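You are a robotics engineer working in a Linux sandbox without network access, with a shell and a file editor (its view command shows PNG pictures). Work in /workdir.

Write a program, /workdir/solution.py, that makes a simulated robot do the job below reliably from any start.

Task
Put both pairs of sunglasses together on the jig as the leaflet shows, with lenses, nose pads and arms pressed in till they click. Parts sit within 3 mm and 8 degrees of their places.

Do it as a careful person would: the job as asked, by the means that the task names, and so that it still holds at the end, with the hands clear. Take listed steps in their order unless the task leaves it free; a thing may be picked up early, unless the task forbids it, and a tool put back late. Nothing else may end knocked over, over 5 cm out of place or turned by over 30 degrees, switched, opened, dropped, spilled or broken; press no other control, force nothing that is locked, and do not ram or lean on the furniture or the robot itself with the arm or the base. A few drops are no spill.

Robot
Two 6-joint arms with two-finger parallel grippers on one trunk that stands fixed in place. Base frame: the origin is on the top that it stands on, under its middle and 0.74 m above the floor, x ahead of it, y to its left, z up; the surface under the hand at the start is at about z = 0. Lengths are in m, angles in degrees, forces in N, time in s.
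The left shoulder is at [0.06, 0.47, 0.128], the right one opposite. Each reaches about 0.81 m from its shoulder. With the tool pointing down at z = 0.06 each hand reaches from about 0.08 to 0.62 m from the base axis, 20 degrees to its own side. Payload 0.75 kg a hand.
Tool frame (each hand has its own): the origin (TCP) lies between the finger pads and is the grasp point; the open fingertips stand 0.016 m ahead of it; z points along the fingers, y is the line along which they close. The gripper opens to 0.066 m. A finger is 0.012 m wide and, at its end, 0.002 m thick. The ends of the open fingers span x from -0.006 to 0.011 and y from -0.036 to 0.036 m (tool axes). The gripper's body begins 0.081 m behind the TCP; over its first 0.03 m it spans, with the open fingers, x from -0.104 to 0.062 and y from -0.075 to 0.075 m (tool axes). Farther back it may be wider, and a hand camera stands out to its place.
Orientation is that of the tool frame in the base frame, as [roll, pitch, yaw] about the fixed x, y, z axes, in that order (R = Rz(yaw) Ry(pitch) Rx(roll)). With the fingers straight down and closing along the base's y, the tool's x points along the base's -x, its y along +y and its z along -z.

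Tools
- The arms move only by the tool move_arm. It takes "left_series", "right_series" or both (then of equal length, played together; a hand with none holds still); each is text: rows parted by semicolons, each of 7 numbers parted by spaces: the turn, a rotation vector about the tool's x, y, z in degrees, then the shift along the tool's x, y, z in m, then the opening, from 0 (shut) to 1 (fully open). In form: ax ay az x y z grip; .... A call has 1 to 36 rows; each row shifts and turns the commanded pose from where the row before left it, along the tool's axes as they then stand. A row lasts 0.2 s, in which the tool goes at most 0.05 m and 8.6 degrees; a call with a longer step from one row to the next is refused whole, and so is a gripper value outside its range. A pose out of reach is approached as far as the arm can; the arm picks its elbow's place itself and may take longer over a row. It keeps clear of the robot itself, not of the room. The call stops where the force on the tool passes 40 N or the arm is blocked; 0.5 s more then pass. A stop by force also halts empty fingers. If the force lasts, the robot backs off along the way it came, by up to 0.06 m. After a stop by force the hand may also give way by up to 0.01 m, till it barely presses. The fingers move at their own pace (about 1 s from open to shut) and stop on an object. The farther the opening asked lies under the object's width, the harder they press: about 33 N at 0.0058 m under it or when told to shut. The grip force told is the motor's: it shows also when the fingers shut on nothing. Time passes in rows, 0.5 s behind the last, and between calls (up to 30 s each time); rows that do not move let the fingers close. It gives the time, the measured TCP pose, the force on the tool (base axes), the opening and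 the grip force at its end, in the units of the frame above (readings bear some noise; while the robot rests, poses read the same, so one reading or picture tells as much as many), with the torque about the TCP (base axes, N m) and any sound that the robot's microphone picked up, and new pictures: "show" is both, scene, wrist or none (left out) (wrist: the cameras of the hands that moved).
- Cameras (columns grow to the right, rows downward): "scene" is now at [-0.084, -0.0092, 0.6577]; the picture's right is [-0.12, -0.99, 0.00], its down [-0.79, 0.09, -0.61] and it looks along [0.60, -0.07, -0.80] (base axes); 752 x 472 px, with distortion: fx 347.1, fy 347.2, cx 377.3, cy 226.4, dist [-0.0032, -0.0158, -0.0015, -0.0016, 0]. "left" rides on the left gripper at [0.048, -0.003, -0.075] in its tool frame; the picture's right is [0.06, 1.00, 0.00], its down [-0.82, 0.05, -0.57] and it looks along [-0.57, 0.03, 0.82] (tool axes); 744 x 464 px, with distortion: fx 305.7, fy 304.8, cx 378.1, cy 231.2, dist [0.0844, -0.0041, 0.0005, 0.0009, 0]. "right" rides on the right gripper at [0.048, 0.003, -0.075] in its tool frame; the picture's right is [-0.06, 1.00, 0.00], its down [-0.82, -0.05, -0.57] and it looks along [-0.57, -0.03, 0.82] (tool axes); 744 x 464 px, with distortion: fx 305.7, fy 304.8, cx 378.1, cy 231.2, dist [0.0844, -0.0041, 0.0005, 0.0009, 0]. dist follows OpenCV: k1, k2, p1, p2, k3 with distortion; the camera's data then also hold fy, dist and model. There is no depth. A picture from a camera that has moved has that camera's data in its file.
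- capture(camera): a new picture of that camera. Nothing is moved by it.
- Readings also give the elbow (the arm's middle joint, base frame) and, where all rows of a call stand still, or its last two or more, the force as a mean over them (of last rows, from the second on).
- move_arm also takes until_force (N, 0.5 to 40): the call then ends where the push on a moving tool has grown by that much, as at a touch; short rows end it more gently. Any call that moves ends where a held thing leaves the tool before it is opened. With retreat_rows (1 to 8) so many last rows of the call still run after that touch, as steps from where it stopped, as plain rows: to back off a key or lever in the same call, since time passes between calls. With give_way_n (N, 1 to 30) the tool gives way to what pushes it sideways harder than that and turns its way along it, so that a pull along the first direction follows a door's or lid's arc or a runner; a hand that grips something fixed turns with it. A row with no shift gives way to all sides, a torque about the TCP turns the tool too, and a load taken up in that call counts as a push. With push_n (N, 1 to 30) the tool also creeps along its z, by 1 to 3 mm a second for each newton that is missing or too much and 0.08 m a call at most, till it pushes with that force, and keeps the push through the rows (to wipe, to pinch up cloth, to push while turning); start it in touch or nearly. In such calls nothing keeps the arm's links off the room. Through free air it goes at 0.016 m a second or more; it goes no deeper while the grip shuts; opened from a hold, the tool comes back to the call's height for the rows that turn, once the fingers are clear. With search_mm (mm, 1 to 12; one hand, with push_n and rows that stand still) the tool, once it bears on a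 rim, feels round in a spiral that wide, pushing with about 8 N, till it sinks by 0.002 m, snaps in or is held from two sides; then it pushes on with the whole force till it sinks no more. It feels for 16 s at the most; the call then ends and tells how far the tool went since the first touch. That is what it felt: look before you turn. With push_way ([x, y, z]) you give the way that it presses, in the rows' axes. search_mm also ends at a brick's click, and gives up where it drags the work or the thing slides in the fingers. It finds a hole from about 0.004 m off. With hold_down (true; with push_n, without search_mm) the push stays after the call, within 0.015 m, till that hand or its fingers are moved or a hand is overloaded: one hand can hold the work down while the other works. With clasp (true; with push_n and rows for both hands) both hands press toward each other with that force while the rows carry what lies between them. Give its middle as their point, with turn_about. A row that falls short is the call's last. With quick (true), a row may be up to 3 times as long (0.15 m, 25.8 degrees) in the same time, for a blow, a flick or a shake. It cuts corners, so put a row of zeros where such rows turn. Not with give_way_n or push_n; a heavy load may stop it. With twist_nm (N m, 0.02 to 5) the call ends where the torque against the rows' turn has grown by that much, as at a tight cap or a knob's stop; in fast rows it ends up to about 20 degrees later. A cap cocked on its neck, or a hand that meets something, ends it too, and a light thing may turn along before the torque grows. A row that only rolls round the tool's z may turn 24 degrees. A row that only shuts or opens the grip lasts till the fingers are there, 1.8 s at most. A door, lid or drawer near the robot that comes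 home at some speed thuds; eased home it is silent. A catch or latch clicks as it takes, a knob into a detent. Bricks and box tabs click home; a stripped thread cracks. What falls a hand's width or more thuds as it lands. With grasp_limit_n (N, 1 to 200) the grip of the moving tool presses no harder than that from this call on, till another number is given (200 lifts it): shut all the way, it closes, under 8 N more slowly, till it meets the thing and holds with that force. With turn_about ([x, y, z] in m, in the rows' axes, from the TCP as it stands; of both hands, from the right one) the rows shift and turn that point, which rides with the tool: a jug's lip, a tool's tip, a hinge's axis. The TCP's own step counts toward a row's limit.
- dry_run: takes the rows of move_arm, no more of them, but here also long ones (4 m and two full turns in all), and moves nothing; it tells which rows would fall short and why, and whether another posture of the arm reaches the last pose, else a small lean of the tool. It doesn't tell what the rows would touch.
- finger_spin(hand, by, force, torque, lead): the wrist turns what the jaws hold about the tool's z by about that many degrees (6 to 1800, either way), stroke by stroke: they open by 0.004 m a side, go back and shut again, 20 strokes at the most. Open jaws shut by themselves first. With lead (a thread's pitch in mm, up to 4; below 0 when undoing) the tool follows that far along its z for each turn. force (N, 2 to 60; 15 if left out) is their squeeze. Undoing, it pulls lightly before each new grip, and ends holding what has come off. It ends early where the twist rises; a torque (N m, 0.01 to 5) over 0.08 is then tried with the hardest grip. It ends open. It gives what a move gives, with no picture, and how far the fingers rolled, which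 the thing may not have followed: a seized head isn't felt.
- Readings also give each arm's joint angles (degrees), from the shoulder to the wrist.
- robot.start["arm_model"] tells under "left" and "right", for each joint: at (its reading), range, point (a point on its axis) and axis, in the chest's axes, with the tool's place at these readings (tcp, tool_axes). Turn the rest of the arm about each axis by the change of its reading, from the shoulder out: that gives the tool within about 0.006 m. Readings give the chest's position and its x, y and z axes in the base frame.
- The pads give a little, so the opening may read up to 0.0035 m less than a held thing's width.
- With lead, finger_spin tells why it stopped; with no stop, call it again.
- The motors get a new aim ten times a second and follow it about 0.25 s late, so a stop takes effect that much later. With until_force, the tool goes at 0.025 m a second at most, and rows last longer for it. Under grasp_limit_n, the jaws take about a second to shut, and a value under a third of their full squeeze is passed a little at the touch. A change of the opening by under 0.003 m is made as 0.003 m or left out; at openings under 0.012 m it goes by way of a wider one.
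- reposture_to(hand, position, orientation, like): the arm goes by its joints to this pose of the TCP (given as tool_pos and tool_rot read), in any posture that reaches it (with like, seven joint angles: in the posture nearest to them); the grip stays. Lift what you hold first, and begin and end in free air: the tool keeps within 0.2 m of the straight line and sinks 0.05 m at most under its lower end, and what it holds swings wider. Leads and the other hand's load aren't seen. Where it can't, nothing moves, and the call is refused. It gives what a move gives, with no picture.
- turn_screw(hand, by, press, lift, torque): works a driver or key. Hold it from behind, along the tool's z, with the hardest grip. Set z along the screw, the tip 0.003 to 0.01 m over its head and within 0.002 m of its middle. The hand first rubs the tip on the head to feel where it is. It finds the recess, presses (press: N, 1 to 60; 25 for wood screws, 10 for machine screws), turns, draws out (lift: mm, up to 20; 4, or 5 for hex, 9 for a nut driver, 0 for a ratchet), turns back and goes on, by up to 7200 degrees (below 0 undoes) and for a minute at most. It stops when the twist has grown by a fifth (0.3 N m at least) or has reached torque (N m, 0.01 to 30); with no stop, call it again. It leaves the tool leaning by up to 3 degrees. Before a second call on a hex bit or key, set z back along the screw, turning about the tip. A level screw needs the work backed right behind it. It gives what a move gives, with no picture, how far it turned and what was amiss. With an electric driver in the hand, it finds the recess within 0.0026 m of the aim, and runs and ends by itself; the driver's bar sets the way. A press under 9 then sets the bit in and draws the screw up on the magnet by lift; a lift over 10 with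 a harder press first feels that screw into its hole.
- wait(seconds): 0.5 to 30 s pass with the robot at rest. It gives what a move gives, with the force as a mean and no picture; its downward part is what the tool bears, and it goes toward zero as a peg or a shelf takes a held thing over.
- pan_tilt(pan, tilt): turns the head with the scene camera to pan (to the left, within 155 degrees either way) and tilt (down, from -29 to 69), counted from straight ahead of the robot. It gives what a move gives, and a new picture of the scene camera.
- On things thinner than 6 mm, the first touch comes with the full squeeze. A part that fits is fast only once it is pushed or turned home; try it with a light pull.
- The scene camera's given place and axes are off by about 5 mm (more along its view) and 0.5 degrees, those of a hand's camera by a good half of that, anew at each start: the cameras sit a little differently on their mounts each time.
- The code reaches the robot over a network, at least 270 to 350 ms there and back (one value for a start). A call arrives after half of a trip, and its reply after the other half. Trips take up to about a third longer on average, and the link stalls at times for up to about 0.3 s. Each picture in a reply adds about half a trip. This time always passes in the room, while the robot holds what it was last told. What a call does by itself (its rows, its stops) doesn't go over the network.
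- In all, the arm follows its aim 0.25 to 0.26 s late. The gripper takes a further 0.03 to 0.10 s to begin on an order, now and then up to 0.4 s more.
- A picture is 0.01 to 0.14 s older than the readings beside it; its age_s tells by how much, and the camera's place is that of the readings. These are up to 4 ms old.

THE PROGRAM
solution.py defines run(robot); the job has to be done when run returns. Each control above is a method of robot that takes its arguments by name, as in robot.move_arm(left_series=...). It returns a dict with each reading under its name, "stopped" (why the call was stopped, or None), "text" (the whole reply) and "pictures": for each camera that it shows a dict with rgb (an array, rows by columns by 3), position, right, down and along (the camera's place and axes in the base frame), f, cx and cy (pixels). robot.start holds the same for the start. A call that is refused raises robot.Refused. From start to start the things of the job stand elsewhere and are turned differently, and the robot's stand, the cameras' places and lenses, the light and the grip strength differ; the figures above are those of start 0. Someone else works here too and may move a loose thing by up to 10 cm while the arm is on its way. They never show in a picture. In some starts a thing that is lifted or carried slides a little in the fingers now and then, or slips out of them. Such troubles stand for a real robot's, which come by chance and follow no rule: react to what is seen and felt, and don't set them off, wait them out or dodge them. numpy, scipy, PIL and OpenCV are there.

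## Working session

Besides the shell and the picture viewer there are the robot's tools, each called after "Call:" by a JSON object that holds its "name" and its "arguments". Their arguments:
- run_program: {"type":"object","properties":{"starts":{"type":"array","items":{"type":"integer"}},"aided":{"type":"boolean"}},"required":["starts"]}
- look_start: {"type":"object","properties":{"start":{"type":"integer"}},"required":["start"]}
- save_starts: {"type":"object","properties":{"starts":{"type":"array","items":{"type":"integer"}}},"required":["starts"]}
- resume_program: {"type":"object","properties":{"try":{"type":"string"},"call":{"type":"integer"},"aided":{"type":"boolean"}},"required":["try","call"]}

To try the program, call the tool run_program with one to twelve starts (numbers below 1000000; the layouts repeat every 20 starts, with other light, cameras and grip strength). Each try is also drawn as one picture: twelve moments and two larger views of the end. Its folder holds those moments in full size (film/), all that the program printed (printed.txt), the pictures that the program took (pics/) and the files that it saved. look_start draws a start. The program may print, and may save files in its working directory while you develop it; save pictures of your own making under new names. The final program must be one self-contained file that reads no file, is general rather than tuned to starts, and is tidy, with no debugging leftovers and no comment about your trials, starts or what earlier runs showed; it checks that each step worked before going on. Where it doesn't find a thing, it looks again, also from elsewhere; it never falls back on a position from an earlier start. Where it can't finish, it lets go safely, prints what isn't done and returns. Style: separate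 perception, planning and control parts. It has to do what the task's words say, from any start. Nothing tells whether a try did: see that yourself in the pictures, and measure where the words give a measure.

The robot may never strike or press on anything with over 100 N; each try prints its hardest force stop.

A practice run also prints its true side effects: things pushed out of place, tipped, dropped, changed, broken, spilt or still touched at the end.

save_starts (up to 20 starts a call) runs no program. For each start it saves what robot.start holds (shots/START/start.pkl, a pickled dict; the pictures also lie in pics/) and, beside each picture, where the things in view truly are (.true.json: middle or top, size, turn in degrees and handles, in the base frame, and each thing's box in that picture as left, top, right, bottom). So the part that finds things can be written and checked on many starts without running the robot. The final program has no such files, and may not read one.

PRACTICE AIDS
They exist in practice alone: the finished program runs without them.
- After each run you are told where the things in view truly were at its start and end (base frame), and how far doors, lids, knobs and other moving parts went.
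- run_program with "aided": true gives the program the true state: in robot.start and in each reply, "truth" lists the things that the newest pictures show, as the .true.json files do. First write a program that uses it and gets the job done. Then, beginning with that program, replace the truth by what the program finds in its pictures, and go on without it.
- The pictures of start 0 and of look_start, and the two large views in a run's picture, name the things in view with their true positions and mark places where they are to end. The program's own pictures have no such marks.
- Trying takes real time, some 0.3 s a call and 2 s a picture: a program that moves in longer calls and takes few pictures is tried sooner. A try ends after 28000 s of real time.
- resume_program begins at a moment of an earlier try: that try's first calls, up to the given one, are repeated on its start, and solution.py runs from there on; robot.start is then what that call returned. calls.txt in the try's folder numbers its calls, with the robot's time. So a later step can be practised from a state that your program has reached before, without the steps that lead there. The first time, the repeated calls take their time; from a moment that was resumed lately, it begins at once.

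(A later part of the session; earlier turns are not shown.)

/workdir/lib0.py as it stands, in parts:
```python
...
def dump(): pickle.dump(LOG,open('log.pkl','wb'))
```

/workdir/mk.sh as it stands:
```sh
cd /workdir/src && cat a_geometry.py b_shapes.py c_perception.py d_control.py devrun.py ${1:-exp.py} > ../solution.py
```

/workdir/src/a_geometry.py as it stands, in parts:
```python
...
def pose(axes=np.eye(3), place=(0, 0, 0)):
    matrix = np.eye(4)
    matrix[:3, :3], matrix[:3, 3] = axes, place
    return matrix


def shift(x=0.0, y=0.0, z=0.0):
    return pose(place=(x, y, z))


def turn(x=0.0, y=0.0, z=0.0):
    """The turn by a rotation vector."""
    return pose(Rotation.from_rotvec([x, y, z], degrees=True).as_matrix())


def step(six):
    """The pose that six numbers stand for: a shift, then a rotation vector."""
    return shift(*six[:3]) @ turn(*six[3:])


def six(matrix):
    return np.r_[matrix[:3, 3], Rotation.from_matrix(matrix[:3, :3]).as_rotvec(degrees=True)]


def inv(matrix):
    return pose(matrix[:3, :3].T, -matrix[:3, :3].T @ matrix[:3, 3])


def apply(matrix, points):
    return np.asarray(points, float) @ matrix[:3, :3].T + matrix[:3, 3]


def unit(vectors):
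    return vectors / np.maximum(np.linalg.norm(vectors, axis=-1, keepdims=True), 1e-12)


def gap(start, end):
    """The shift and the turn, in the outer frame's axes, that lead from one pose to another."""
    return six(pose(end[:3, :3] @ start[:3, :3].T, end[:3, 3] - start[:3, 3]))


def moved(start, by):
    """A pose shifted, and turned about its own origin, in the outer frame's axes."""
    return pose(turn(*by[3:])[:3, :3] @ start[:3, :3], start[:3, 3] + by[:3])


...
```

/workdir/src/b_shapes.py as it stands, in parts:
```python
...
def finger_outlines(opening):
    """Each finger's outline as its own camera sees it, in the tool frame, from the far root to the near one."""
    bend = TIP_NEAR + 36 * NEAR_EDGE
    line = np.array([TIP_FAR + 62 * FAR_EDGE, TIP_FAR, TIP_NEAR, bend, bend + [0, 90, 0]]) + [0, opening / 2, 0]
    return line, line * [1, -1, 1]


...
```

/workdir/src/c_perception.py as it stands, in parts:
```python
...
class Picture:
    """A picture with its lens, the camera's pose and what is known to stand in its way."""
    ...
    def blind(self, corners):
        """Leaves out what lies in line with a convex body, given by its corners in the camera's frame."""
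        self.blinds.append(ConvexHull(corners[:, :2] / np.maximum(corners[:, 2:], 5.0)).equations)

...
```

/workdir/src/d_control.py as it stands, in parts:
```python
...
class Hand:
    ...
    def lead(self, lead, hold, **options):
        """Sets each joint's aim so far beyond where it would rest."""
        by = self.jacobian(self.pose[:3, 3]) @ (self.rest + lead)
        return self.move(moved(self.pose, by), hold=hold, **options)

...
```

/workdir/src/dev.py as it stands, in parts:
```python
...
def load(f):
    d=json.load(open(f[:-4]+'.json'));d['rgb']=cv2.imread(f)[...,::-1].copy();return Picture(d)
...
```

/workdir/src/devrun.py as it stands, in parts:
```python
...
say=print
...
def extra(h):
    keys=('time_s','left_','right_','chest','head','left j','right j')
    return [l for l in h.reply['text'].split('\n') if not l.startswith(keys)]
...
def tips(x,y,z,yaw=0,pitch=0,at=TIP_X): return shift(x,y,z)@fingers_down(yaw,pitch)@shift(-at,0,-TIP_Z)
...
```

View /tmp/m.png

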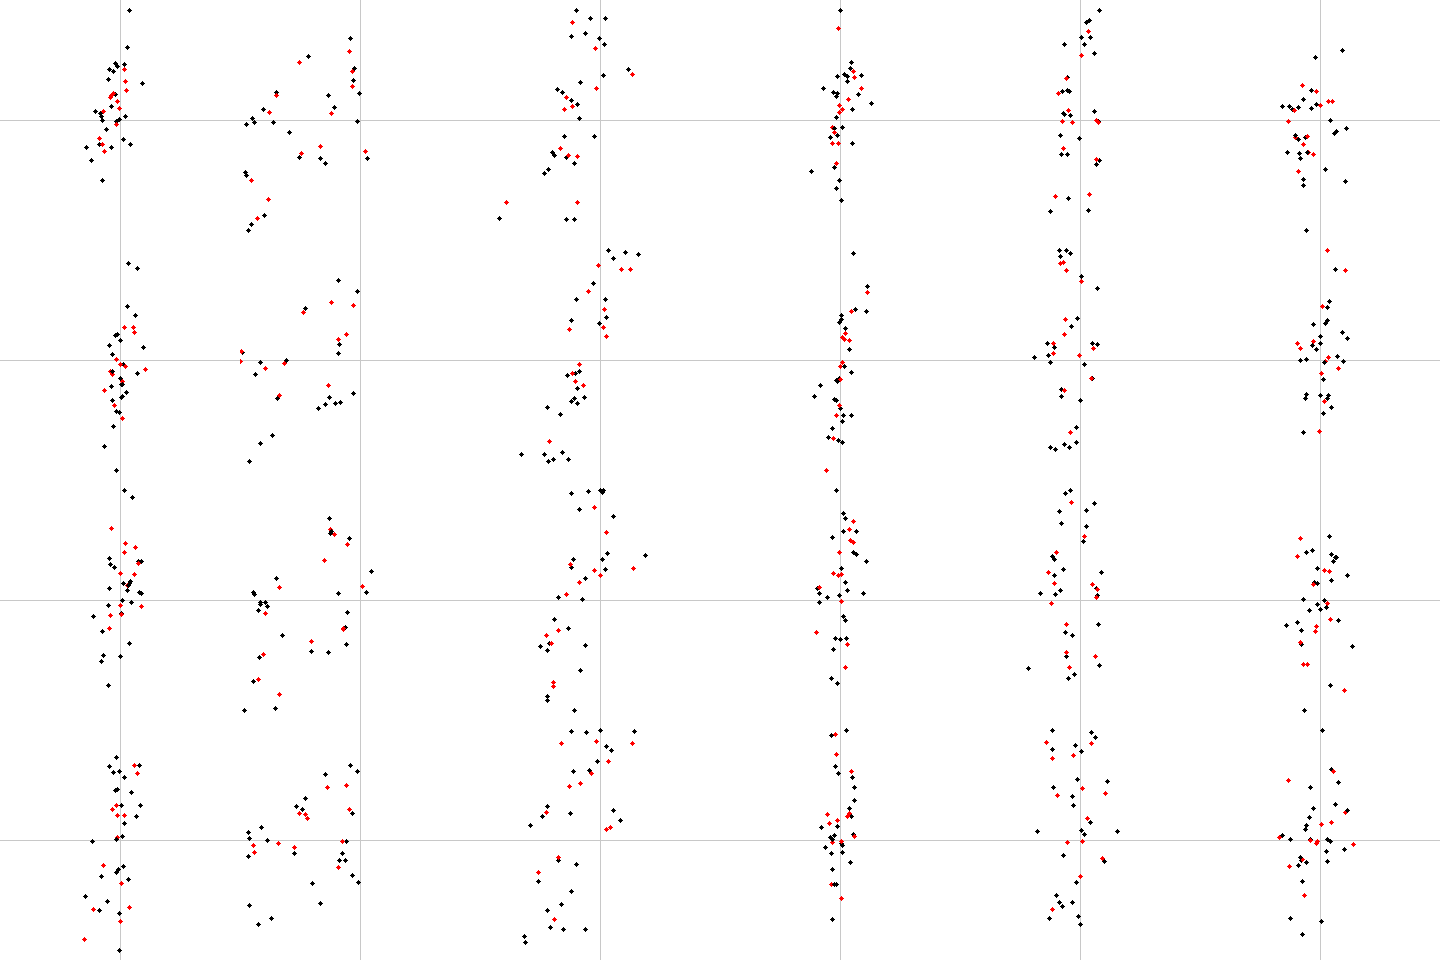

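```bash
cd /workdir; cat > t.py <<'EOF'
import pickle,numpy as np,cv2
np.set_printoptions(precision=2,suppress=True,linewidth=170)
for st in (0,5):
  L=pickle.load(open(f'runs/019_start{st}/log.pkl','rb'))
  for side in ('right','left'):
    l=[x for x in L if x[0]==side and x[1]!='s']
    tau=np.array([x[3] for x in l]);lead=np.array([x[4] for x in l]);q=np.array([x[5] for x in l]);t=np.array([x[2] for x in l])
    A=np.c_[lead,np.ones(len(l))];c=np.linalg.lstsq(A,-tau,rcond=None)[0]
    print(st,side);print(np.c_[c.T,(A@c+tau).std(0),tau.std(0)])
    if st==0 and side=='right':
        for x in l[:24]: print(x[1],x[3],x[4],x[5])
EOF
python t.py
```

```text
0 right
[[ 0.31  0.01  0.05  0.02 -0.06 -0.02  0.08  0.06  0.08]
 [-0.05  0.59  1.2   0.3   0.9   0.28  0.89  0.21  0.6 ]
 [-0.31 -0.99  1.98 -0.01  3.23  0.59  0.19  0.66  1.29]
 [ 0.22  0.01  0.05  0.2   0.01 -0.02  0.05  0.04  0.06]
 [ 0.01 -0.99  0.87 -0.21  1.97  0.22 -0.28  0.34  0.84]
 [-0.03 -0.    0.    0.06  0.01  0.04 -0.    0.02  0.02]]
a [ 0.05 -0.02 -2.17  0.07 -1.5   0.04] [ 0.06 -1.53 -0.14 -0.41  0.09  0.37] [-0.62  0.26  1.34 -1.24  0.33  0.55]
a [-0.09  1.13  1.14 -0.07  0.24  0.01] [ 0.32 -1.36 -0.79  0.15 -0.27 -0.21] [-0.66  0.21  0.43  0.13  0.37 -0.38]
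b [-0.07  0.95  0.69 -0.06  0.03  0.01] [ 0.09 -1.31 -0.67  0.21 -0.25 -0.35] [-0.42  0.16  0.32  0.07  0.35 -0.23]
a [ 0.06  0.02  1.05 -0.06  0.61 -0.04] [ 0.15 -0.03 -0.73  0.1   0.28 -0.06] [-0.34  1.22  0.36  0.43  1.57  0.78]
a [-0.26  0.65 -0.58 -0.03 -0.65  0.07] [ 0.14 -1.61 -0.54 -0.05 -0.17 -0.19] [-0.25  0.8   0.27  0.06  0.82  0.63]
b [-0.09  0.71 -0.48 -0.01 -0.63  0.02] [ 0.07 -1.56 -0.48 -0.01 -0.2  -0.16] [-0.19  0.74  0.21  0.02  0.85  0.6 ]
a [ 0.   -0.32  0.34 -0.05  0.52  0.02] [-0.25 -0.01 -0.51  0.11 -0.18 -0.27] [-0.22  2.9   0.17  0.67 -1.29 -1.36]
a [ 0.07 -0.13 -2.35  0.09 -1.53 -0.01] [-0.12 -1.37 -0.33 -0.01  0.13 -0.05] [-0.19  2.46  0.5   0.55  0.13 -0.11]
b [-0.06 -0.09 -2.08 -0.02 -1.35 -0.02] [-0.12 -1.3  -0.4  -0.01  0.12 -0.06] [-0.19  2.39  0.57  0.55  0.13 -0.1 ]
a [-0.17  0.03 -2.16 -0.04 -1.68  0.01] [ 0.11 -1.5   0.08 -0.23  0.28  0.38] [-0.07  2.31  1.21 -0.01  1.25  0.07]
a [-0.13  1.23  0.76 -0.06 -0.08  0.02] [-0.07 -1.55 -0.65  0.07 -0.22 -0.29] [ 0.41  1.57  0.91 -0.31  0.27 -0.16]
b [-0.04  1.16  0.62 -0.01 -0.15 -0.02] [-0.04 -1.47 -0.57  0.04 -0.16 -0.25] [ 0.37  1.49  0.84 -0.29  0.21 -0.2 ]
a [-0.06  0.62 -0.8  -0.04 -1.01  0.  ] [-0.07 -1.64 -0.27 -0.1   0.2   0.16] [-0.95 -1.26  0.8  -0.11  1.56  1.15]
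a [-0.01  0.45  2.12 -0.04  1.39 -0.01] [-0.27 -0.57 -0.37  0.26 -0.42 -0.39] [ 0.13  1.86  0.44  0.17  0.29 -0.11]
b [-0.02  0.32  1.76 -0.07  1.17 -0.01] [-0.24 -0.56 -0.32  0.2  -0.35 -0.36] [ 0.11  1.85  0.39  0.23  0.23 -0.14]
a [ 0.06  0.27 -1.6   0.03 -1.16 -0.01] [-0.47 -1.84  0.06  0.18 -0.22 -0.24] [-0.26 -0.24  0.48 -1.82 -1.79  1.67]
a [-0.03 -0.15  0.8  -0.06  0.69 -0.01] [-0.12 -0.37 -0.48  0.31  0.23 -0.43] [-0.27  0.25  0.46 -0.14 -0.23  1.15]
b [-0.05 -0.08  0.75 -0.04  0.6   0.  ] [-0.13 -0.41 -0.45  0.31  0.24 -0.45] [-0.26  0.28  0.43 -0.14 -0.24  1.16]
a [-0.1  -0.29  0.35 -0.04  0.29  0.01] [-0.17 -0.44 -0.08 -0.03 -0.01 -0.35] [ 0.81  1.03  0.45  0.07  1.87 -0.73]
a [0.06 0.45 0.92 0.1  0.52 0.01] [-0.29 -0.87 -0.37 -0.05 -0.26  0.23] [ 0.49  1.02 -0.39 -0.28  0.96  0.22]
b [ 0.05  0.39  0.79  0.03  0.43 -0.01] [-0.3  -0.84 -0.32 -0.02 -0.24  0.12] [ 0.49  1.   -0.44 -0.31  0.94  0.33]
a [ 0.14  1.   -0.03  0.01 -0.43 -0.01] [-0.25 -1.89 -0.29  0.03 -0.26 -0.53] [-1.04  0.62 -1.47  1.5  -1.5  -1.29]
a [-0.13 -0.75 -1.08  0.03 -0.44  0.03] [-0.03 -0.74  0.4  -0.14 -0.15  0.07] [ 0.53  0.59 -0.65 -0.58 -0.05 -0.29]
b [-0.06 -0.68 -0.98  0.01 -0.41 -0.01] [-0.1  -0.87  0.46 -0.11 -0.3   0.01] [ 0.59  0.71 -0.71 -0.6   0.1  -0.22]
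0 left
[[ 0.27  0.03 -0.09  0.04 -0.09 -0.07 -0.03  0.05  0.07]
 [ 0.64  0.69  1.48  0.01  0.87  0.27  0.98  0.19  0.65]
 [ 0.79 -0.73  3.02  0.19  2.5   0.52  0.45  0.55  1.5 ]
 [-0.02 -0.   -0.04  0.26  0.05  0.04 -0.02  0.04  0.06]
 [ 0.07 -0.94  1.54  0.09  1.7   0.14 -0.13  0.31  1.01]
 [ 0.01  0.   -0.    0.04 -0.01  0.04 -0.    0.02  0.02]]
5 right
[[ 0.16  0.03  0.04 -0.21 -0.05 -0.12  0.05  0.08  0.09]
 [-0.15  0.54  1.11 -0.32  0.59  0.11  0.73  0.22  0.57]
 [-0.09 -1.29  1.77 -0.77  1.47  0.45 -0.16  0.63  1.26]
 [ 0.2   0.01  0.02  0.13 -0.07 -0.07  0.01  0.04  0.05]
 [ 0.07 -1.2   0.77 -0.38  0.99  0.21 -0.43  0.34  0.85]
 [ 0.01 -0.01 -0.01  0.02  0.01  0.02 -0.01  0.02  0.02]]
5 left
[[ 0.4   0.05  0.08 -0.2  -0.05 -0.16  0.07  0.08  0.1 ]
 [-0.14  0.42  0.93 -0.41  0.81  0.25  0.71  0.18  0.44]
 [ 0.19 -1.35  1.8  -1.73  2.16  0.36  0.02  0.58  1.32]
 [ 0.19  0.    0.06  0.14  0.03  0.04  0.06  0.04  0.06]
 [ 0.22 -1.22  1.04 -1.02  1.47  0.07 -0.26  0.33  0.96]
 [ 0.    0.01  0.01 -0.04 -0.03  0.03  0.01  0.02  0.02]]
```

```bash
cd /workdir; python -c "
import pickle,numpy as np
np.set_printoptions(precision=2,suppress=True,linewidth=170)
for tag,t,f,m,tau,q,g in pickle.load(open('runs/018_start0/log.pkl','rb'))[36:60:2]: print(tag,f,m,tau)
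"
cat > t.py <<'EOF'
import pickle,numpy as np,cv2
np.set_printoptions(precision=2,suppress=True,linewidth=170)
for st in (0,5):
  L=pickle.load(open(f'runs/019_start{st}/log.pkl','rb'))
  for side in ('right','left'):
    l=[x for x in L if x[0]==side and x[1]!='s']
    tau=np.array([x[3] for x in l]);lead=np.array([x[4] for x in l]);q=np.array([x[5] for x in l]);t=np.array([x[2] for x in l])
    b=np.array([i for i,x in enumerate(l) if x[1]=='b'])
    v=(q[b]-q[b-1])/(t[b]-t[b-1])[:,None];tm=-(tau[b]+tau[b-1])/2;lm=(lead[b]+lead[b-1])/2
    print(st,side)
    for j in (1,2,4):
        A=tm[:,[1,2]];c=np.linalg.lstsq(A,v[:,j]*100,rcond=None)[0];A2=np.c_[lm[:,j],np.ones(len(b))];c2=np.linalg.lstsq(A2,v[:,j]*100,rcond=None)[0]
        print(j,'v',(v[:,j]*100).std().round(2),'by tau',c,(A@c-v[:,j]*100).std().round(2),'by lead',c2,(A2@c2-v[:,j]*100).std().round(2))
    for j in (0,3,5):
        A2=np.c_[lm[:,j],np.ones(len(b))];c2=np.linalg.lstsq(A2,v[:,j]*100,rcond=None)[0];print(j,'v',(v[:,j]*100).std().round(2),'by lead',c2,(A2@c2-v[:,j]*100).std().round(2))
EOF
python t.py
```

```text
y-1 [-0.48 -1.2  -0.25] [0.04 0.02 0.03] [-0.04  0.03  0.35  0.    0.23 -0.03]
y-1 [-0.08 -1.   -0.36] [ 0.04 -0.05  0.03] [-0.14  0.06  0.26 -0.11  0.12 -0.03]
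y-1 [0.52 1.04 0.35] [-0.02  0.   -0.01] [ 0.01 -0.08 -0.36  0.   -0.21  0.01]
y-1 [1.61 3.05 1.56] [-0.06  0.09  0.03] [ 0.05 -0.42 -1.18  0.06 -0.59 -0.03]
y-1 [1.07 2.31 0.98] [-0.05  0.02  0.02] [ 0.09 -0.26 -0.84  0.02 -0.45 -0.02]
y-1 [1.93 4.05 2.03] [-0.13  0.06 -0.02] [ 0.09 -0.54 -1.52  0.04 -0.74  0.02]
y-1 [1.   2.31 0.6 ] [-0.04  0.02  0.02] [ 0.12 -0.11 -0.73  0.04 -0.45 -0.02]
y-1 [1.78 2.88 1.09] [-0.06  0.01 -0.03] [-0.1  -0.27 -1.07 -0.05 -0.61  0.03]
y+1 [1.38 2.27 0.88] [-0.03  0.03 -0.01] [-0.06 -0.23 -0.85 -0.01 -0.49  0.01]
y+1 [0.2  0.71 0.04] [-0.07  0.01  0.01] [ 0.08  0.08 -0.12  0.01 -0.08 -0.01]
y+1 [0.12 0.71 0.27] [-0.03  0.01  0.02] [ 0.12 -0.06 -0.21  0.04 -0.1  -0.02]
y+1 [0.07 0.64 0.08] [ 0.    0.03 -0.01] [ 0.09  0.   -0.15  0.08 -0.1   0.01]
0 right
1 v 1.91 by tau [ 2.9  -0.82] 1.12 by lead [2.08 1.39] 1.5
2 v 2.69 by tau [2.49 0.71] 1.56 by lead [2.86 0.79] 2.43
4 v 1.91 by tau [0.72 0.68] 1.52 by lead [ 0.44 -0.07] 1.91
0 v 2.47 by lead [11.01  1.71] 1.89
3 v 1.28 by lead [1.94 0.03] 1.25
5 v 2.03 by lead [4.09 1.14] 1.88
0 left
1 v 2.27 by tau [ 3.03 -1.34] 1.18 by lead [2.9  2.38] 1.24
2 v 2.49 by tau [1.06 1.22] 1.58 by lead [3.86 1.12] 2.15
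4 v 2.95 by tau [2.01 0.28] 2.7 by lead [6.41 1.72] 2.69
0 v 0.74 by lead [0.49 0.32] 0.74
3 v 1.2 by lead [ 1.21 -0.56] 1.19
5 v 1.09 by lead [-4.5   0.47] 0.75
5 right
1 v 1.74 by tau [ 2.   -1.18] 1.08 by lead [2.71 1.61] 1.0
2 v 3.65 by tau [3.68 1.69] 0.89 by lead [8.26 2.99] 1.32
4 v 2.49 by tau [-1.33  0.02] 2.37 by lead [4.25 0.71] 2.23
0 v 0.94 by lead [0.73 0.52] 0.93
3 v 2.96 by lead [ 3.4  -1.24] 2.9
5 v 2.26 by lead [6.27 1.76] 1.82
5 left
1 v 1.8 by tau [ 1.64 -1.27] 1.2 by lead [2.14 0.83] 1.35
2 v 2.25 by tau [5.09 1.18] 1.35 by lead [2.84 2.5 ] 1.92
4 v 2.35 by tau [2.93 0.31] 2.16 by lead [0.53 0.69] 2.34
0 v 0.91 by lead [0.92 0.04] 0.89
3 v 1.78 by lead [2.13 0.15] 1.76
5 v 1.62 by lead [-1.54  0.17] 1.55
```

```bash
cd /workdir; cat body.py; ls runs/012_start0 runs/012_start0/film runs/009_start0/pics runs/010_start2/pics runs/005_start0/pics| head -120; sed -n '/^def run/,$p' runs/012_start0/solution.py; cat runs/012_start0/printed.txt
```

```text
DS=np.array([.25,.9,.45,.35,.35,.4]);C0=np.array([0,-.2,-.2,0,0,0.])
def cmd(A,u,p,R,Jc,n):
    w=Jc@np.radians(u);path(A,[(p+w[:3],Rot.from_rotvec(w[3:]).as_matrix()@R)]*n)
def settle(A,p,R,G,sat,ki,hold,n=40):
    c=C0.copy();Jc=jac(A)
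    for i in range(n):
        e=p-A.p
        if np.hypot(*e[:2])<.0002 and abs(e[2])<.0004: break
        rv=Rot.from_matrix(R@A.R.T).as_rotvec()
        dw=np.degrees(np.linalg.solve(Jc,np.r_[e,rv]))[3:]
        d=np.degrees(np.linalg.solve(Jc[:3,:3],e))
        u=c+np.r_[d+np.clip(G*d,-sat*DS[:3],sat*DS[:3]),dw*.5]
        c[:3]+=np.clip(ki*d,-.05*DS[:3],.05*DS[:3])
        cmd(A,u,A.p,A.R,Jc,1+hold)
    return i,c,Jc
def run(robot):
    R=Arm(robot,'right');rng=np.random.default_rng(0);log=[]
    R.go([0.3,-0.085,0.22],down())
    for G,sat,ki,hold in [(6,.55,.3,2),(4,.4,.3,8),(10,.5,0.3,4)]:
        res=[]
        for k in range(6):
            p=np.array([0.3,-0.085,0.08])+rng.uniform(-.02,.02,3)
            R.go(p+[0,0,.02],down());R.go(p+[0,0,-.002]);t=R.o['time_s']
            i,c,Jc=settle(R,p,down(),G,sat,ki,hold);t=R.o['time_s']-t
            c=(c+C0)/2
            cmd(R,c,R.p,R.R,Jc,5);e1=(R.p-p)*1000;p1=R.p.copy()
            cmd(R,c+[0,1.1,0,0,0,0],R.p,R.R,Jc,2);e2=(R.p-p1)*1000
            e2[:2]-=Jc[:2,1]/Jc[2,1]*e2[2]
            res.append([i,t,np.hypot(*e1[:2]),e1[2],np.hypot(*e2[:2]),e2[2]])
        print(G,sat,ki,hold,' | '.join(' '.join(('%d' if j<2 else '%.1f')%v for v in r) for j,r in enumerate(np.array(res).T)))
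runs/005_start0/pics:
000_left.json
000_left.png
000_right.json
000_right.png
000_scene.json
000_scene.png
005_left.json
005_left.png
006_left.json
006_left.png
007_left.json
007_left.png
009_left.json
009_left.png
010_left.json
010_left.png
012_left.json
012_left.png
016_right.json
016_right.png
017_right.json
017_right.png
018_right.json
018_right.png
020_right.json
020_right.png
021_right.json
021_right.png
022_right.json
022_right.png
028_right.json
028_right.png
029_right.json
029_right.png
030_right.json
030_right.png
031_right.json
031_right.png
033_right.json
033_right.png
034_right.json
034_right.png
035_right.json
035_right.png
036_right.json
036_right.png
038_right.json
038_right.png
039_right.json
039_right.png
040_right.json
040_right.png
041_right.json
041_right.png
043_right.json
043_right.png
044_right.json
044_right.png
045_right.json
045_right.png
046_right.json
046_right.png
048_right.json
048_right.png
049_right.json
049_right.png
050_right.json
050_right.png
051_right.json
051_right.png
053_right.json
053_right.png
054_right.json
054_right.png
055_right.json
055_right.png
056_right.json
056_right.png
058_right.json
058_right.png
059_right.json
059_right.png
060_right.json
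060_right.png
061_right.json
061_right.png
063_right.json
063_right.png
064_right.json
064_right.png
065_right.json
065_right.png
066_right.json
066_right.png
068_right.json
068_right.png
069_right.json
069_right.png
070_right.json
070_right.png
071_right.json
071_right.png
073_right.json
073_right.png
074_right.json
074_right.png
075_right.json
075_right.png
076_right.json
076_right.png
078_right.json
078_right.png
079_right.json
079_right.png
080_right.json
080_right.png
081_right.json
081_right.png
083_right.json
def run(robot):
    h=Hand(robot,'right');h.mount=MOUNT0;say('arm_model' in robot.start)
    sync(h,shift(z=60)@h.pose)
    B=board_shape().add(LENS,[8,50,21.8]).add(LENS,[8,-50,21.8]).add(PAD,[12.8,0,20.4])
    O=shift(293,-315,0)@turn(z=-8);Jg=shift(350,0,0)
    h.move(shift(z=60)@h.aim,O@tips(-20,-50,180,0,6),O@tips(8,-50,80,0,6));pic,O=look(h,B,O,'b0')
    h.move(O@tips(8,-50,38,0,6));pic,O=look(h,B,O,'b1',wide=False)
    L=part(pic,LENS,O@shift(8,-50,21.8),'l1',[2,2,.2,.2,.2,.1])
    h.set_grip(54)
    g=L@tips(0,0,3+2,0,6,5);h.move(g,pace=8);h.settle(g,across=.6,down=.7)
    pic,O=look(h,B,O,'b2',wide=False);L=part(pic,LENS,O@shift(8,-50,21.8),'l2',[2,2,.2,.2,.2,.1])
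    g=L@tips(0,0,3-2,0,6,5);h.settle(g,across=.5,down=.2);h.lead(np.zeros(6),0)
    h.set_grip(0,grasp_limit_n=15);say('grip',h.opening,h.reply['right_grip_force'],extra(h),six(inv(g)@h.pose));inh=inv(h.pose)@L
    h.move(O@tips(8,-50,60,0,6),pace=10);pic=h.picture();inh=inv(h.pose)@part(pic,LENS,h.pose@inh,'held');say(h.opening,truth(h.reply,'blue'))
    S=jig_shape().add(FRONT,[0,-NEST_Y,NEST_Z]);y=-NEST_Y-RIM_Y
    h.move(O@tips(-20,-50,100,0,6),Jg@shift(0,y,NEST_Z+70)@inv(inh))
    pic,Jg=look(h,S,Jg,'jig0',(LENS,inh))
    h.move(Jg@shift(0,y,NEST_Z+25)@inv(inh))
    pic,Jg=look(h,S,Jg,'jig1',(LENS,inh),False);inh=inv(h.pose)@part(pic,LENS,h.pose@inh,'held1')
    g=Jg@shift(0,y,NEST_Z+8)@inv(inh);h.move(g,pace=8);h.settle(g,inh[:3,3])
    pic,Jg=look(h,S,Jg,'jig2',(LENS,inh),False)
    for b in LENS.hulls(): pic.blind(apply(inv(h.mount)@inh,b))
    F=part(pic,FRONT,Jg@shift(0,-NEST_Y,NEST_Z),'f2')
    for z in (6,4.5,3.5):
        g=F@shift(0,-RIM_Y,z)@inv(inh);h.settle(g,inh[:3,3],rounds=8);say(z,six(inv(F)@h.pose@inh),h.force,extra(h))
    h.lead(np.zeros(6),0)
    pic=h.picture();part(pic,LENS,h.pose@inh,'held3');say(truth(h.reply,'blue'))
    h.set_grip(52);say(six(inv(F)@h.pose@inh),h.force,extra(h))
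    h.move(shift(z=30)@h.aim,pace=10)
    pic,Jg=look(h,S,Jg,'jig4',None,False);F=part(pic,FRONT,Jg@shift(0,-NEST_Y,NEST_Z),'f4');L=part(pic,LENS,F@shift(0,-RIM_Y,3.5),'l4');say(truth(h.reply,'blue'))
    h.set_grip(0,grasp_limit_n=200)
    g=F@tips(0,-RIM_Y,11,0,0);h.move(g,pace=8);h.settle(g,across=1,down=1)
    for n in (4,8,12,16,20,25):
        h.send([h.aim]*10,push_n=n);say(n,h.reply['time_s'],six(inv(g)@h.pose),h.force,extra(h))
    h.move(shift(z=30)@h.aim,pace=10);h.set_grip(66)
    pic,Jg=look(h,S,Jg,'jig5',None,False);F=part(pic,FRONT,Jg@shift(0,-NEST_Y,NEST_Z),'f5');L=part(pic,LENS,F@shift(0,-RIM_Y,2.5),'l5');say(truth(h.reply,'blue'))
True
b0 t 189.1 0.82 248 [ 0.22  6.2   1.96  2.01  0.42 -2.83]
b1 t 192.0 0.80 179 [ 1.01 -1.92  0.14 -0.02  0.05 -0.39]
l1 0.99 70 [-0.11 -0.06  0.23  0.   -0.05  0.  ]
settle 24 [4.25 2.89 5.06] [ 0.53 -1.34  0.25] [-0.16  0.39  0.09]
b2 t 261.7 0.83 140 [ 4.4  -0.89  0.47 -0.09 -0.13  0.08]
l2 0.89 72 [-0.06 -0.1   0.14 -0.06  0.09 -0.  ]
settle 24 [0.19 0.52 0.96] [ 0.11 -0.63  0.3 ] [-0.12 -0.65 -0.1 ]
grip 44.8 16.1 [] [ 0.32 -1.38  0.57  0.25  0.79  0.2 ]
held 1.00 56 [-0.25 -1.44 -0.04  0.11 -0.06  0.  ]
44.8 [('blue lens', [0.312, -0.267, 0.023], -8.0, 0, [0.022, 0.025]), ('blue lens', [0.292, -0.37, 0.053], -8.0, 1, [0.051, 0.055])]
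jig0 t 337.8 0.73 255 [ 0.82  5.95  3.47  1.46  0.66 -3.  ]
jig1 t 340.7 0.51 113 [-0.91 -0.65  2.76  0.95  0.58  0.49]
held1 0.90 55 [-0.49 -0.    1.1  -0.41  2.41 -0.02]
settle 10 [-0.03  0.12  0.21] [ 0.27 -0.29  0.21] [-0.   -0.9  -0.11]
jig2 t 369.9 0.49 85 [-0.26 -0.59  1.98  0.79 -0.3   0.06]
f2 0.55 55 [ 0.12 -0.58 -0.87  1.68  1.4   0.33]
settle 7 [-0.26 -2.1  -0.91] [ 0.34 -0.3   0.05] [-0.1  -1.1   0.07]
6 [  0.58 -32.07   6.8   -0.35   0.28  -0.09] [3.8 5.  0.9] []
settle 7 [-1.02 -1.3  -2.47] [-0.42  0.44 -0.02] [-0.14 -0.77  0.25]
4.5 [  0.78 -32.26   6.89   0.43  -0.42   0.07] [5.2 6.5 7.7] []
settle 7 [-0.79 -1.09 -3.67] [-0.8   0.66 -0.06] [-0.16 -0.41  0.43]
3.5 [  0.63 -32.34   7.09   0.82  -0.62   0.14] [ 3.7  6.4 13.1] []
held3 0.91 59 [ 0.44 -0.1  -0.87 -0.68  1.15  0.  ]
[('blue lens', [0.312, -0.267, 0.023], -8.0, 0, [0.022, 0.025]), ('blue lens', [0.349, -0.118, 0.037], 1.0, 4, [0.034, 0.04])]
[ -0.94 -30.5    7.17   0.9   -0.67   0.76] [2.5 3.8 5.7] []
jig4 t 439.9 0.22 75 [ 3.34 -0.46 -1.07 -0.6  -0.34 -1.75]
f4 0.25 61 [-0.02  0.07 -0.94  0.34  2.22 -0.34]
l4 0.35 26 [-0.69  0.17  1.5  -0.62  1.36 -0.08]
[('blue lens', [0.312, -0.267, 0.023], -8.0, 0, [0.022, 0.025]), ('blue lens', [0.349, -0.129, 0.053], -10.0, 11, [0.047, 0.06])]
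settle 24 [ 2.96 -4.05 -3.94] [ 0.12 -0.68  2.05] [-0.27  0.16  0.12]
4 511.1 [ 6.2   1.84 -6.64  0.98  1.49  1.72] [-5.2 -1.4  7.4] []
8 513.9 [ 5.95  2.56 -6.62  0.87  1.38  1.91] [-3.7  0.9 11.1] []
12 516.7 [ 4.97  4.22 -4.28  0.16  1.06  2.11] [-1.8  1.6 13.4] []
16 519.5 [ 3.78  5.42 -2.58 -0.23  0.76  2.1 ] [-2.2  1.2 16.4] []
20 522.4 [ 3.36  5.99 -1.27 -0.43  0.65  2.09] [-2.4  0.4 22. ] []
25 525.2 [-1.23  6.06  0.31 -1.21  0.05  1.86] [-1.6 -0.2 29.8] []
jig5 t 530.0 0.29 100 [ 0.46 -0.16  0.19 -0.05  0.51  0.  ]
f5 0.26 59 [-0.23 -0.23  0.9  -0.64  1.36 -0.44]
l5 0.49 35 [-0.13  1.44  0.27 -1.59  3.58 -0.12]
[('blue lens', [0.312, -0.267, 0.023], -8.0, 0, [0.022, 0.025]), ('blue lens', [0.349, -0.139, 0.038], -12.0, 6, [0.034, 0.042])]
```

```bash
cd /workdir; cat > src/d_control.py <<'EOF'
# ======================================================================================================
# Control: one arm with soft, sticky joints
# ======================================================================================================

FULL_OPENING = 66.0
JOINTS = [0, 1, 3, 4, 5, 6]
WRIST = np.array([0.0, 0.0, -200.0])
STICTION = np.array([0.18, 0.8, 0.42, 0.25, 0.3, 0.3])      # how far a joint's aim may lead before it slips
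SAG = np.array([0.0, -0.75, -0.35, 0.0, 0.0, 0.0])          # the lead that just bears the arm's weight
CREEP = np.array([0.02, 0.025, 0.08])                       # the share of its lead that a stuck joint creeps a second
STIFFNESS = 1.4                                             # N m a degree
TRACE = []


class Hand:
    """Keeps track of the aim that the motors were given, and steers by the lead of that aim, joint by joint."""

    def __init__(self, robot, side):
        self.robot, self.side = robot, side
        self.take(robot.start)
        self.aim = self.pose
        self.grip = self.opening
        self.mount = None
        self.rest = SAG.copy()

    def take(self, reply):
        def reading(name):
            return np.array(reply[f"{self.side}_{name}"], float)
        self.reply = reply
        axes = Rotation.from_euler("xyz", reading("tool_rot"), degrees=True).as_matrix()
        self.pose = pose(axes, 1000 * reading("tool_pos"))
        self.opening = 1000 * float(reading("width"))
        self.force = reading("mean force" if f"{self.side}_mean force" in reply else "contact_force")
        self.joints = reading("joint angles")

    def jacobian(self, point=(0, 0, 0)):
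        """How a point of the tool shifts, and the tool turns, for one degree of each joint."""
        model = self.robot.start["arm_model"][self.side]
        link, columns = shift(*1000 * np.array(self.reply["chest position"])), []
        for joint in JOINTS:
            axis, at = unit(np.array(model["axis"][joint], float)), 1000 * np.array(model["point"][joint])
            way = link[:3, :3] @ axis
            columns.append(np.r_[np.radians(np.cross(way, apply(self.pose, point) - apply(link, at))), way])
            link = link @ shift(*at) @ turn(*axis * (self.joints[joint] - model["at"][joint])) @ shift(*-at)
        return np.array(columns).T

    def strain(self):
        """The lead of the three big joints beyond their rest, as their motors' torques show it."""
        return -np.degrees(self.jacobian(WRIST)[:3, :3].T @ self.force) / 1000 / STIFFNESS

    def lead_now(self):
        return np.linalg.solve(self.jacobian(), gap(self.pose, self.aim))

    def send(self, aims, **options):
        """Leads the aim through these poses, one a row."""
        for first in range(0, len(aims), 36):
            rows, last = [], None
            for aim in aims[first:first + 36]:
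                change = np.zeros(6) if aim is last else six(inv(self.aim) @ aim)
                change, last = np.r_[np.round(change[:3], 1), np.round(change[3:], 2)], aim
                self.aim = self.aim @ step(change)
                rows.append("%.2f %.2f %.2f %.4f %.4f %.4f %.3f"
                            % (*change[3:], *change[:3] / 1000, self.grip / FULL_OPENING))
            self.take(self.robot.move_arm(**{self.side + "_series": "; ".join(rows)}, **options))
            if extra(self) or self.reply['stopped']: say('!!', self.reply['time_s'], self.reply['stopped'], extra(self))
        return self.reply

    def glide(self, *aims, pace=30.0, hold=0, **options):
        """Straight lines through the aims, at pace mm a row."""
        path, start = [], self.aim
        for aim in aims:
            way = gap(start, aim)
            count = int(max(np.linalg.norm(way[:3]) / pace, np.linalg.norm(way[3:]) / 7)) + 1
            path += [moved(start, way * (k + 1) / count) for k in range(count)]
            start = aim
        return self.send(path + path[-1:] * hold, **options)

    def move(self, *goals, **options):
        """Straight lines through the goals, allowing for the arm's sag."""
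        sag = self.jacobian() @ self.rest
        return self.glide(*[moved(goal, sag) for goal in goals], **options)

    def reset(self, goal):
        """Goes to a goal in free air by the joints, after which the aim is known for certain."""
        self.aim = moved(goal, self.jacobian() @ self.rest)
        angles = Rotation.from_matrix(self.aim[:3, :3]).as_euler("xyz", degrees=True)
        self.take(self.robot.reposture_to(hand=self.side, position=list(self.aim[:3, 3] / 1000),
                                          orientation=list(angles), like=list(self.joints)))

    def set_grip(self, opening, **options):
        self.grip = opening
        return self.send([self.aim] * 2, **options)

    def lead(self, lead, hold=3, **options):
        """Sets each joint's aim so far beyond where it would rest."""
        return self.glide(moved(self.pose, self.jacobian() @ (self.rest + lead)), hold=hold, **options)

    def settle(self, goal, point, across=0.25, above=(-0.4, 0.4), rounds=14):
        """Brings a point of the tool over its place at the goal, so that the shoulder alone can lower it there."""
        t0 = self.reply['time_s']
        lead = np.zeros(6)
        for count in range(rounds):
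            jacobian = self.jacobian(point)
            miss = apply(goal, point) - apply(self.pose, point)
            sink = jacobian[:3, 1] / jacobian[2, 1]
            aside = (miss - sink * miss[2])[:2]
            height = -miss[2]
            if np.linalg.norm(aside) < across and above[0] <= height <= above[1]:
                break
            miss += sink * np.mean(above)
            wrist = np.linalg.solve(jacobian, np.r_[miss, gap(self.pose, goal)[3:]])[3:]
            wrist = np.where(np.abs(wrist) > 0.6, wrist, 0)
            need = np.r_[np.linalg.solve(jacobian[:3, :3], miss - jacobian[:3, 3:] @ wrist), wrist]
            reach = np.abs(need[:3]) * np.linalg.norm(jacobian[:3, :3], axis=0)
            need[:3] *= reach > [0.4 * across, 0.3 * (above[1] - above[0]), 0.4 * across]
            slips = np.abs(need) > [0, 0.2, 0.15, 0, 0, 0]
            seconds = 0 if slips[1:].any() else np.clip((np.abs(need[1:3]) / CREEP[1:] / STICTION[1:3] / 0.65).max(), 1.5, 5)
            push = np.where(slips, np.abs(need) + STICTION * [0.7, 0.75, 0.6, 0.6, 0.6, 0.6], 0)
            push[1:3] = np.where(slips[1:3], push[1:3], np.minimum(np.abs(need[1:3]) / CREEP[1:] / max(seconds, 1.5), 0.65 * STICTION[1:3]))
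            if need[0] * lead[0] > 0:
                push[0] = max(push[0], min(abs(self.lead_now()[0] - self.rest[0]), 2 * STICTION[0]) + abs(need[0]))
            lead = np.sign(need) * push
            before = self.pose
            self.lead(lead, max(3, int((seconds - 1) / 0.2)))
            strain = self.strain()
            self.rest[1:3] += 0.25 * (self.lead_now()[:3] - strain - self.rest[:3])[1:]
            TRACE.append((self.reply['time_s'], aside, height, need, lead, np.linalg.solve(self.jacobian(), gap(before, self.pose)), strain, self.rest.copy()))
        self.rounds = count
        say('settle', count, '%.0fs' % (self.reply['time_s'] - t0), aside, '%.2f' % height, gap(self.pose, goal)[3:], self.rest[1:3])
        return np.linalg.norm(aside)

    def sink(self, depth, **options):
        """Lowers the tool by the shoulder alone, while the other joints stay stuck."""
        angle = -depth / self.jacobian()[2, 1]
        return self.lead(np.array([0, angle + np.sign(angle) * STICTION[1], 0, 0, 0, 0]), **options)

    def picture(self):
        self.send([self.aim] * 2, show="wrist")
        picture = Picture(self.reply["pictures"][self.side])
        if self.mount is not None:
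            picture.pose = self.pose @ self.mount
            for outline in finger_outlines(self.opening):
                picture.blind(apply(inv(self.mount), outline))
        return picture


EOF
cat > src/exp.py <<'EOF'
def run(robot):
    rng=np.random.default_rng(2);log=[];P=(4,0,15.5)
    for side,c,yaw,pitch in (('right',(300,-100,90),40,10),('left',(330,130,90),-90,0)):
        h=Hand(robot,side);h.reset(tips(c[0],c[1],200,yaw,pitch))
        for k in range(6):
            g=tips(*(np.array(c)+rng.uniform(-25,25,3)),yaw,pitch)
            h.move(shift(z=25)@g,shift(z=5)@g,hold=2)
            h.settle(g,P,.25,(1,3))
            before=apply(h.pose,P);h.sink(2);m=apply(h.pose,P)-apply(g,P);J=h.jacobian(P);say('   sunk',apply(h.pose,P)[2]-before[2],(m-J[:3,1]/J[2,1]*m[2])[:2])
            if k%2: h.settle(shift(z=-3)@g,P,.6,(-.3,.3))
        h.move(shift(y=-150 if side=='right' else 150,z=150)@g)
    pickle.dump(TRACE,open('log.pkl','wb'))
EOF
sh mk.sh
```

```text
(no output)
```

Call:
{"name": "run_program", "arguments": {"starts": [0]}}

```text
start 0: the program ran to its end; ended at 381 s after 157 calls; force stops 0; side effects: none; picture: runs/020_start0/film.png
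truly, at the start (base frame, m): tortoiseshell sunglasses front middle [0.232, 0.282, 0.026], turned -88.0 degrees; coral sunglasses front middle [0.239, -0.307, 0.026], turned -98.0 degrees; green lens middle [0.293, 0.334, 0.023], turned -88.0 degrees; green lens middle [0.297, 0.234, 0.023], turned -88.0 degrees; orange nose pad middle [0.294, 0.284, 0.025], turned -88.0 degrees; tortoiseshell sunglasses arm middle [0.338, 0.32, 0.08], turned -88.0 degrees; tortoiseshell sunglasses arm middle [0.34, 0.25, 0.08], turned -88.0 degrees; blue lens middle [0.308, -0.266, 0.023], turned -98.0 degrees; blue lens middle [0.294, -0.365, 0.023], turned -98.0 degrees; white nose pad middle [0.301, -0.316, 0.025], turned -98.0 degrees; coral sunglasses arm middle [0.35, -0.288, 0.08], turned -98.0 degrees; coral sunglasses arm middle [0.34, -0.357, 0.08], turned -98.0 degrees; sunglasses jig middle [0.35, 0.0, 0.018], turned -90.0 degrees; tortoiseshell parts board middle [0.287, 0.284, 0.022], turned -88.0 degrees; leaflet middle [0.556, -0.084, 0.133], turned -85.0 degrees; coral parts board middle [0.293, -0.315, 0.022], turned -98.0 degrees
truly, at the end (base frame, m): tortoiseshell sunglasses front middle [0.232, 0.282, 0.026], turned -88.0 degrees; coral sunglasses front middle [0.239, -0.307, 0.026], turned -98.0 degrees; green lens middle [0.293, 0.334, 0.023], turned -88.0 degrees; green lens middle [0.297, 0.234, 0.023], turned -88.0 degrees; orange nose pad middle [0.294, 0.284, 0.025], turned -88.0 degrees; tortoiseshell sunglasses arm middle [0.338, 0.32, 0.08], turned -88.0 degrees; tortoiseshell sunglasses arm middle [0.34, 0.25, 0.08], turned -88.0 degrees; blue lens middle [0.308, -0.266, 0.023], turned -98.0 degrees; blue lens middle [0.294, -0.365, 0.023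], turned -98.0 degrees; white nose pad middle [0.301, -0.316, 0.025], turned -98.0 degrees; coral sunglasses arm middle [0.35, -0.288, 0.08], turned -98.0 degrees; coral sunglasses arm middle [0.34, -0.357, 0.08], turned -98.0 degrees; tortoiseshell parts board middle [0.287, 0.284, 0.022], turned -88.0 degrees; coral parts board middle [0.293, -0.315, 0.022], turned -98.0 degrees; leaflet middle [0.556, -0.084, 0.133], turned -85.0 degrees; sunglasses jig middle [0.35, 0.0, 0.018], turned -90.0 degrees
settle 13 35s [ 0.3  -0.33] 2.53 [ 0.2  -0.09 -0.28] [-0.72 -0.35]
   sunk -4.885289962591429 [-0.58  0.39]
settle 9 31s [0.21 0.06] 2.02 [ 0.18 -0.37 -0.22] [-0.75 -0.16]
   sunk -3.7901232710231056 [-0.25  0.13]
settle 10 24s [ 0.11 -0.07] 0.02 [ 0.05 -0.22 -0.32] [-0.76 -0.27]
settle 13 34s [-0.19 -0.17] 2.19 [ 0.16  0.27 -0.25] [-0.69 -0.39]
   sunk -4.088374617567098 [-0.68 -0.26]
settle 4 10s [0.06 0.18] 1.14 [ 0.15  0.13 -0.17] [-0.72 -0.45]
   sunk -4.093131970882254 [0.47 0.39]
settle 0 0s [-0.26 -0.06] 0.04 [ 0.42 -0.04 -0.25] [-0.72 -0.45]
settle 7 21s [ 0.02 -0.14] 2.01 [ 0.13 -0.15 -0.2 ] [-0.8  -0.41]
   sunk -5.2800368619227385 [-0.58 -0.73]
settle 3 8s [0.08 0.15] 1.79 [-0.08 -0.06 -0.32] [-0.7  -0.57]
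   sunk -5.078363397714369 [-0.75 -1.19]
settle 4 13s [ 0.09 -0.32] 0.09 [-0.02 -0.28 -0.13] [-0.63 -0.39]
settle 3 8s [-0.14 -0.1 ] 1.93 [-0.4  0.1  0.1] [-0.83 -0.21]
   sunk -5.063372462792444 [-0.06  0.  ]
settle 0 0s [-0.07  0.07] 1.95 [-0.4 -0.4 -0. ] [-0.83 -0.21]
   sunk -4.177499022582936 [-0.24  0.12]
settle 8 23s [ 0.03 -0.1 ] 0.21 [ 0.2  0.1 -0. ] [-0.71 -0.34]
settle 6 16s [-0.05 -0.09] 1.75 [0.1 0.1 0.4] [-0.64 -0.51]
   sunk -4.064550671943181 [-0.11 -0.09]
settle 3 6s [ 0.11 -0.11] 2.29 [-0.2 -0.2  0.1] [-0.72 -0.29]
   sunk -4.555942076489529 [-0.26  0.22]
settle 11 29s [ 0.32 -0.5 ] -0.21 [-0.3 -0.2  0.1] [-0.72 -0.24]
settle 7 15s [-0.18  0.08] 1.30 [ 0.1  0.2 -0.4] [-0.6  -0.44]
   sunk -5.5647395312796135 [ 0.54 -0.49]
settle 13 26s [-0.09  0.07] 0.77 [ 0.1  0.1 -0. ] [-0.65 -0.37]
   sunk -5.357191858005876 [-0.08 -0.13]
settle 12 29s [ 0.15 -0.1 ] -0.02 [-0.1  0.   0.2] [-0.72 -0.17]
```

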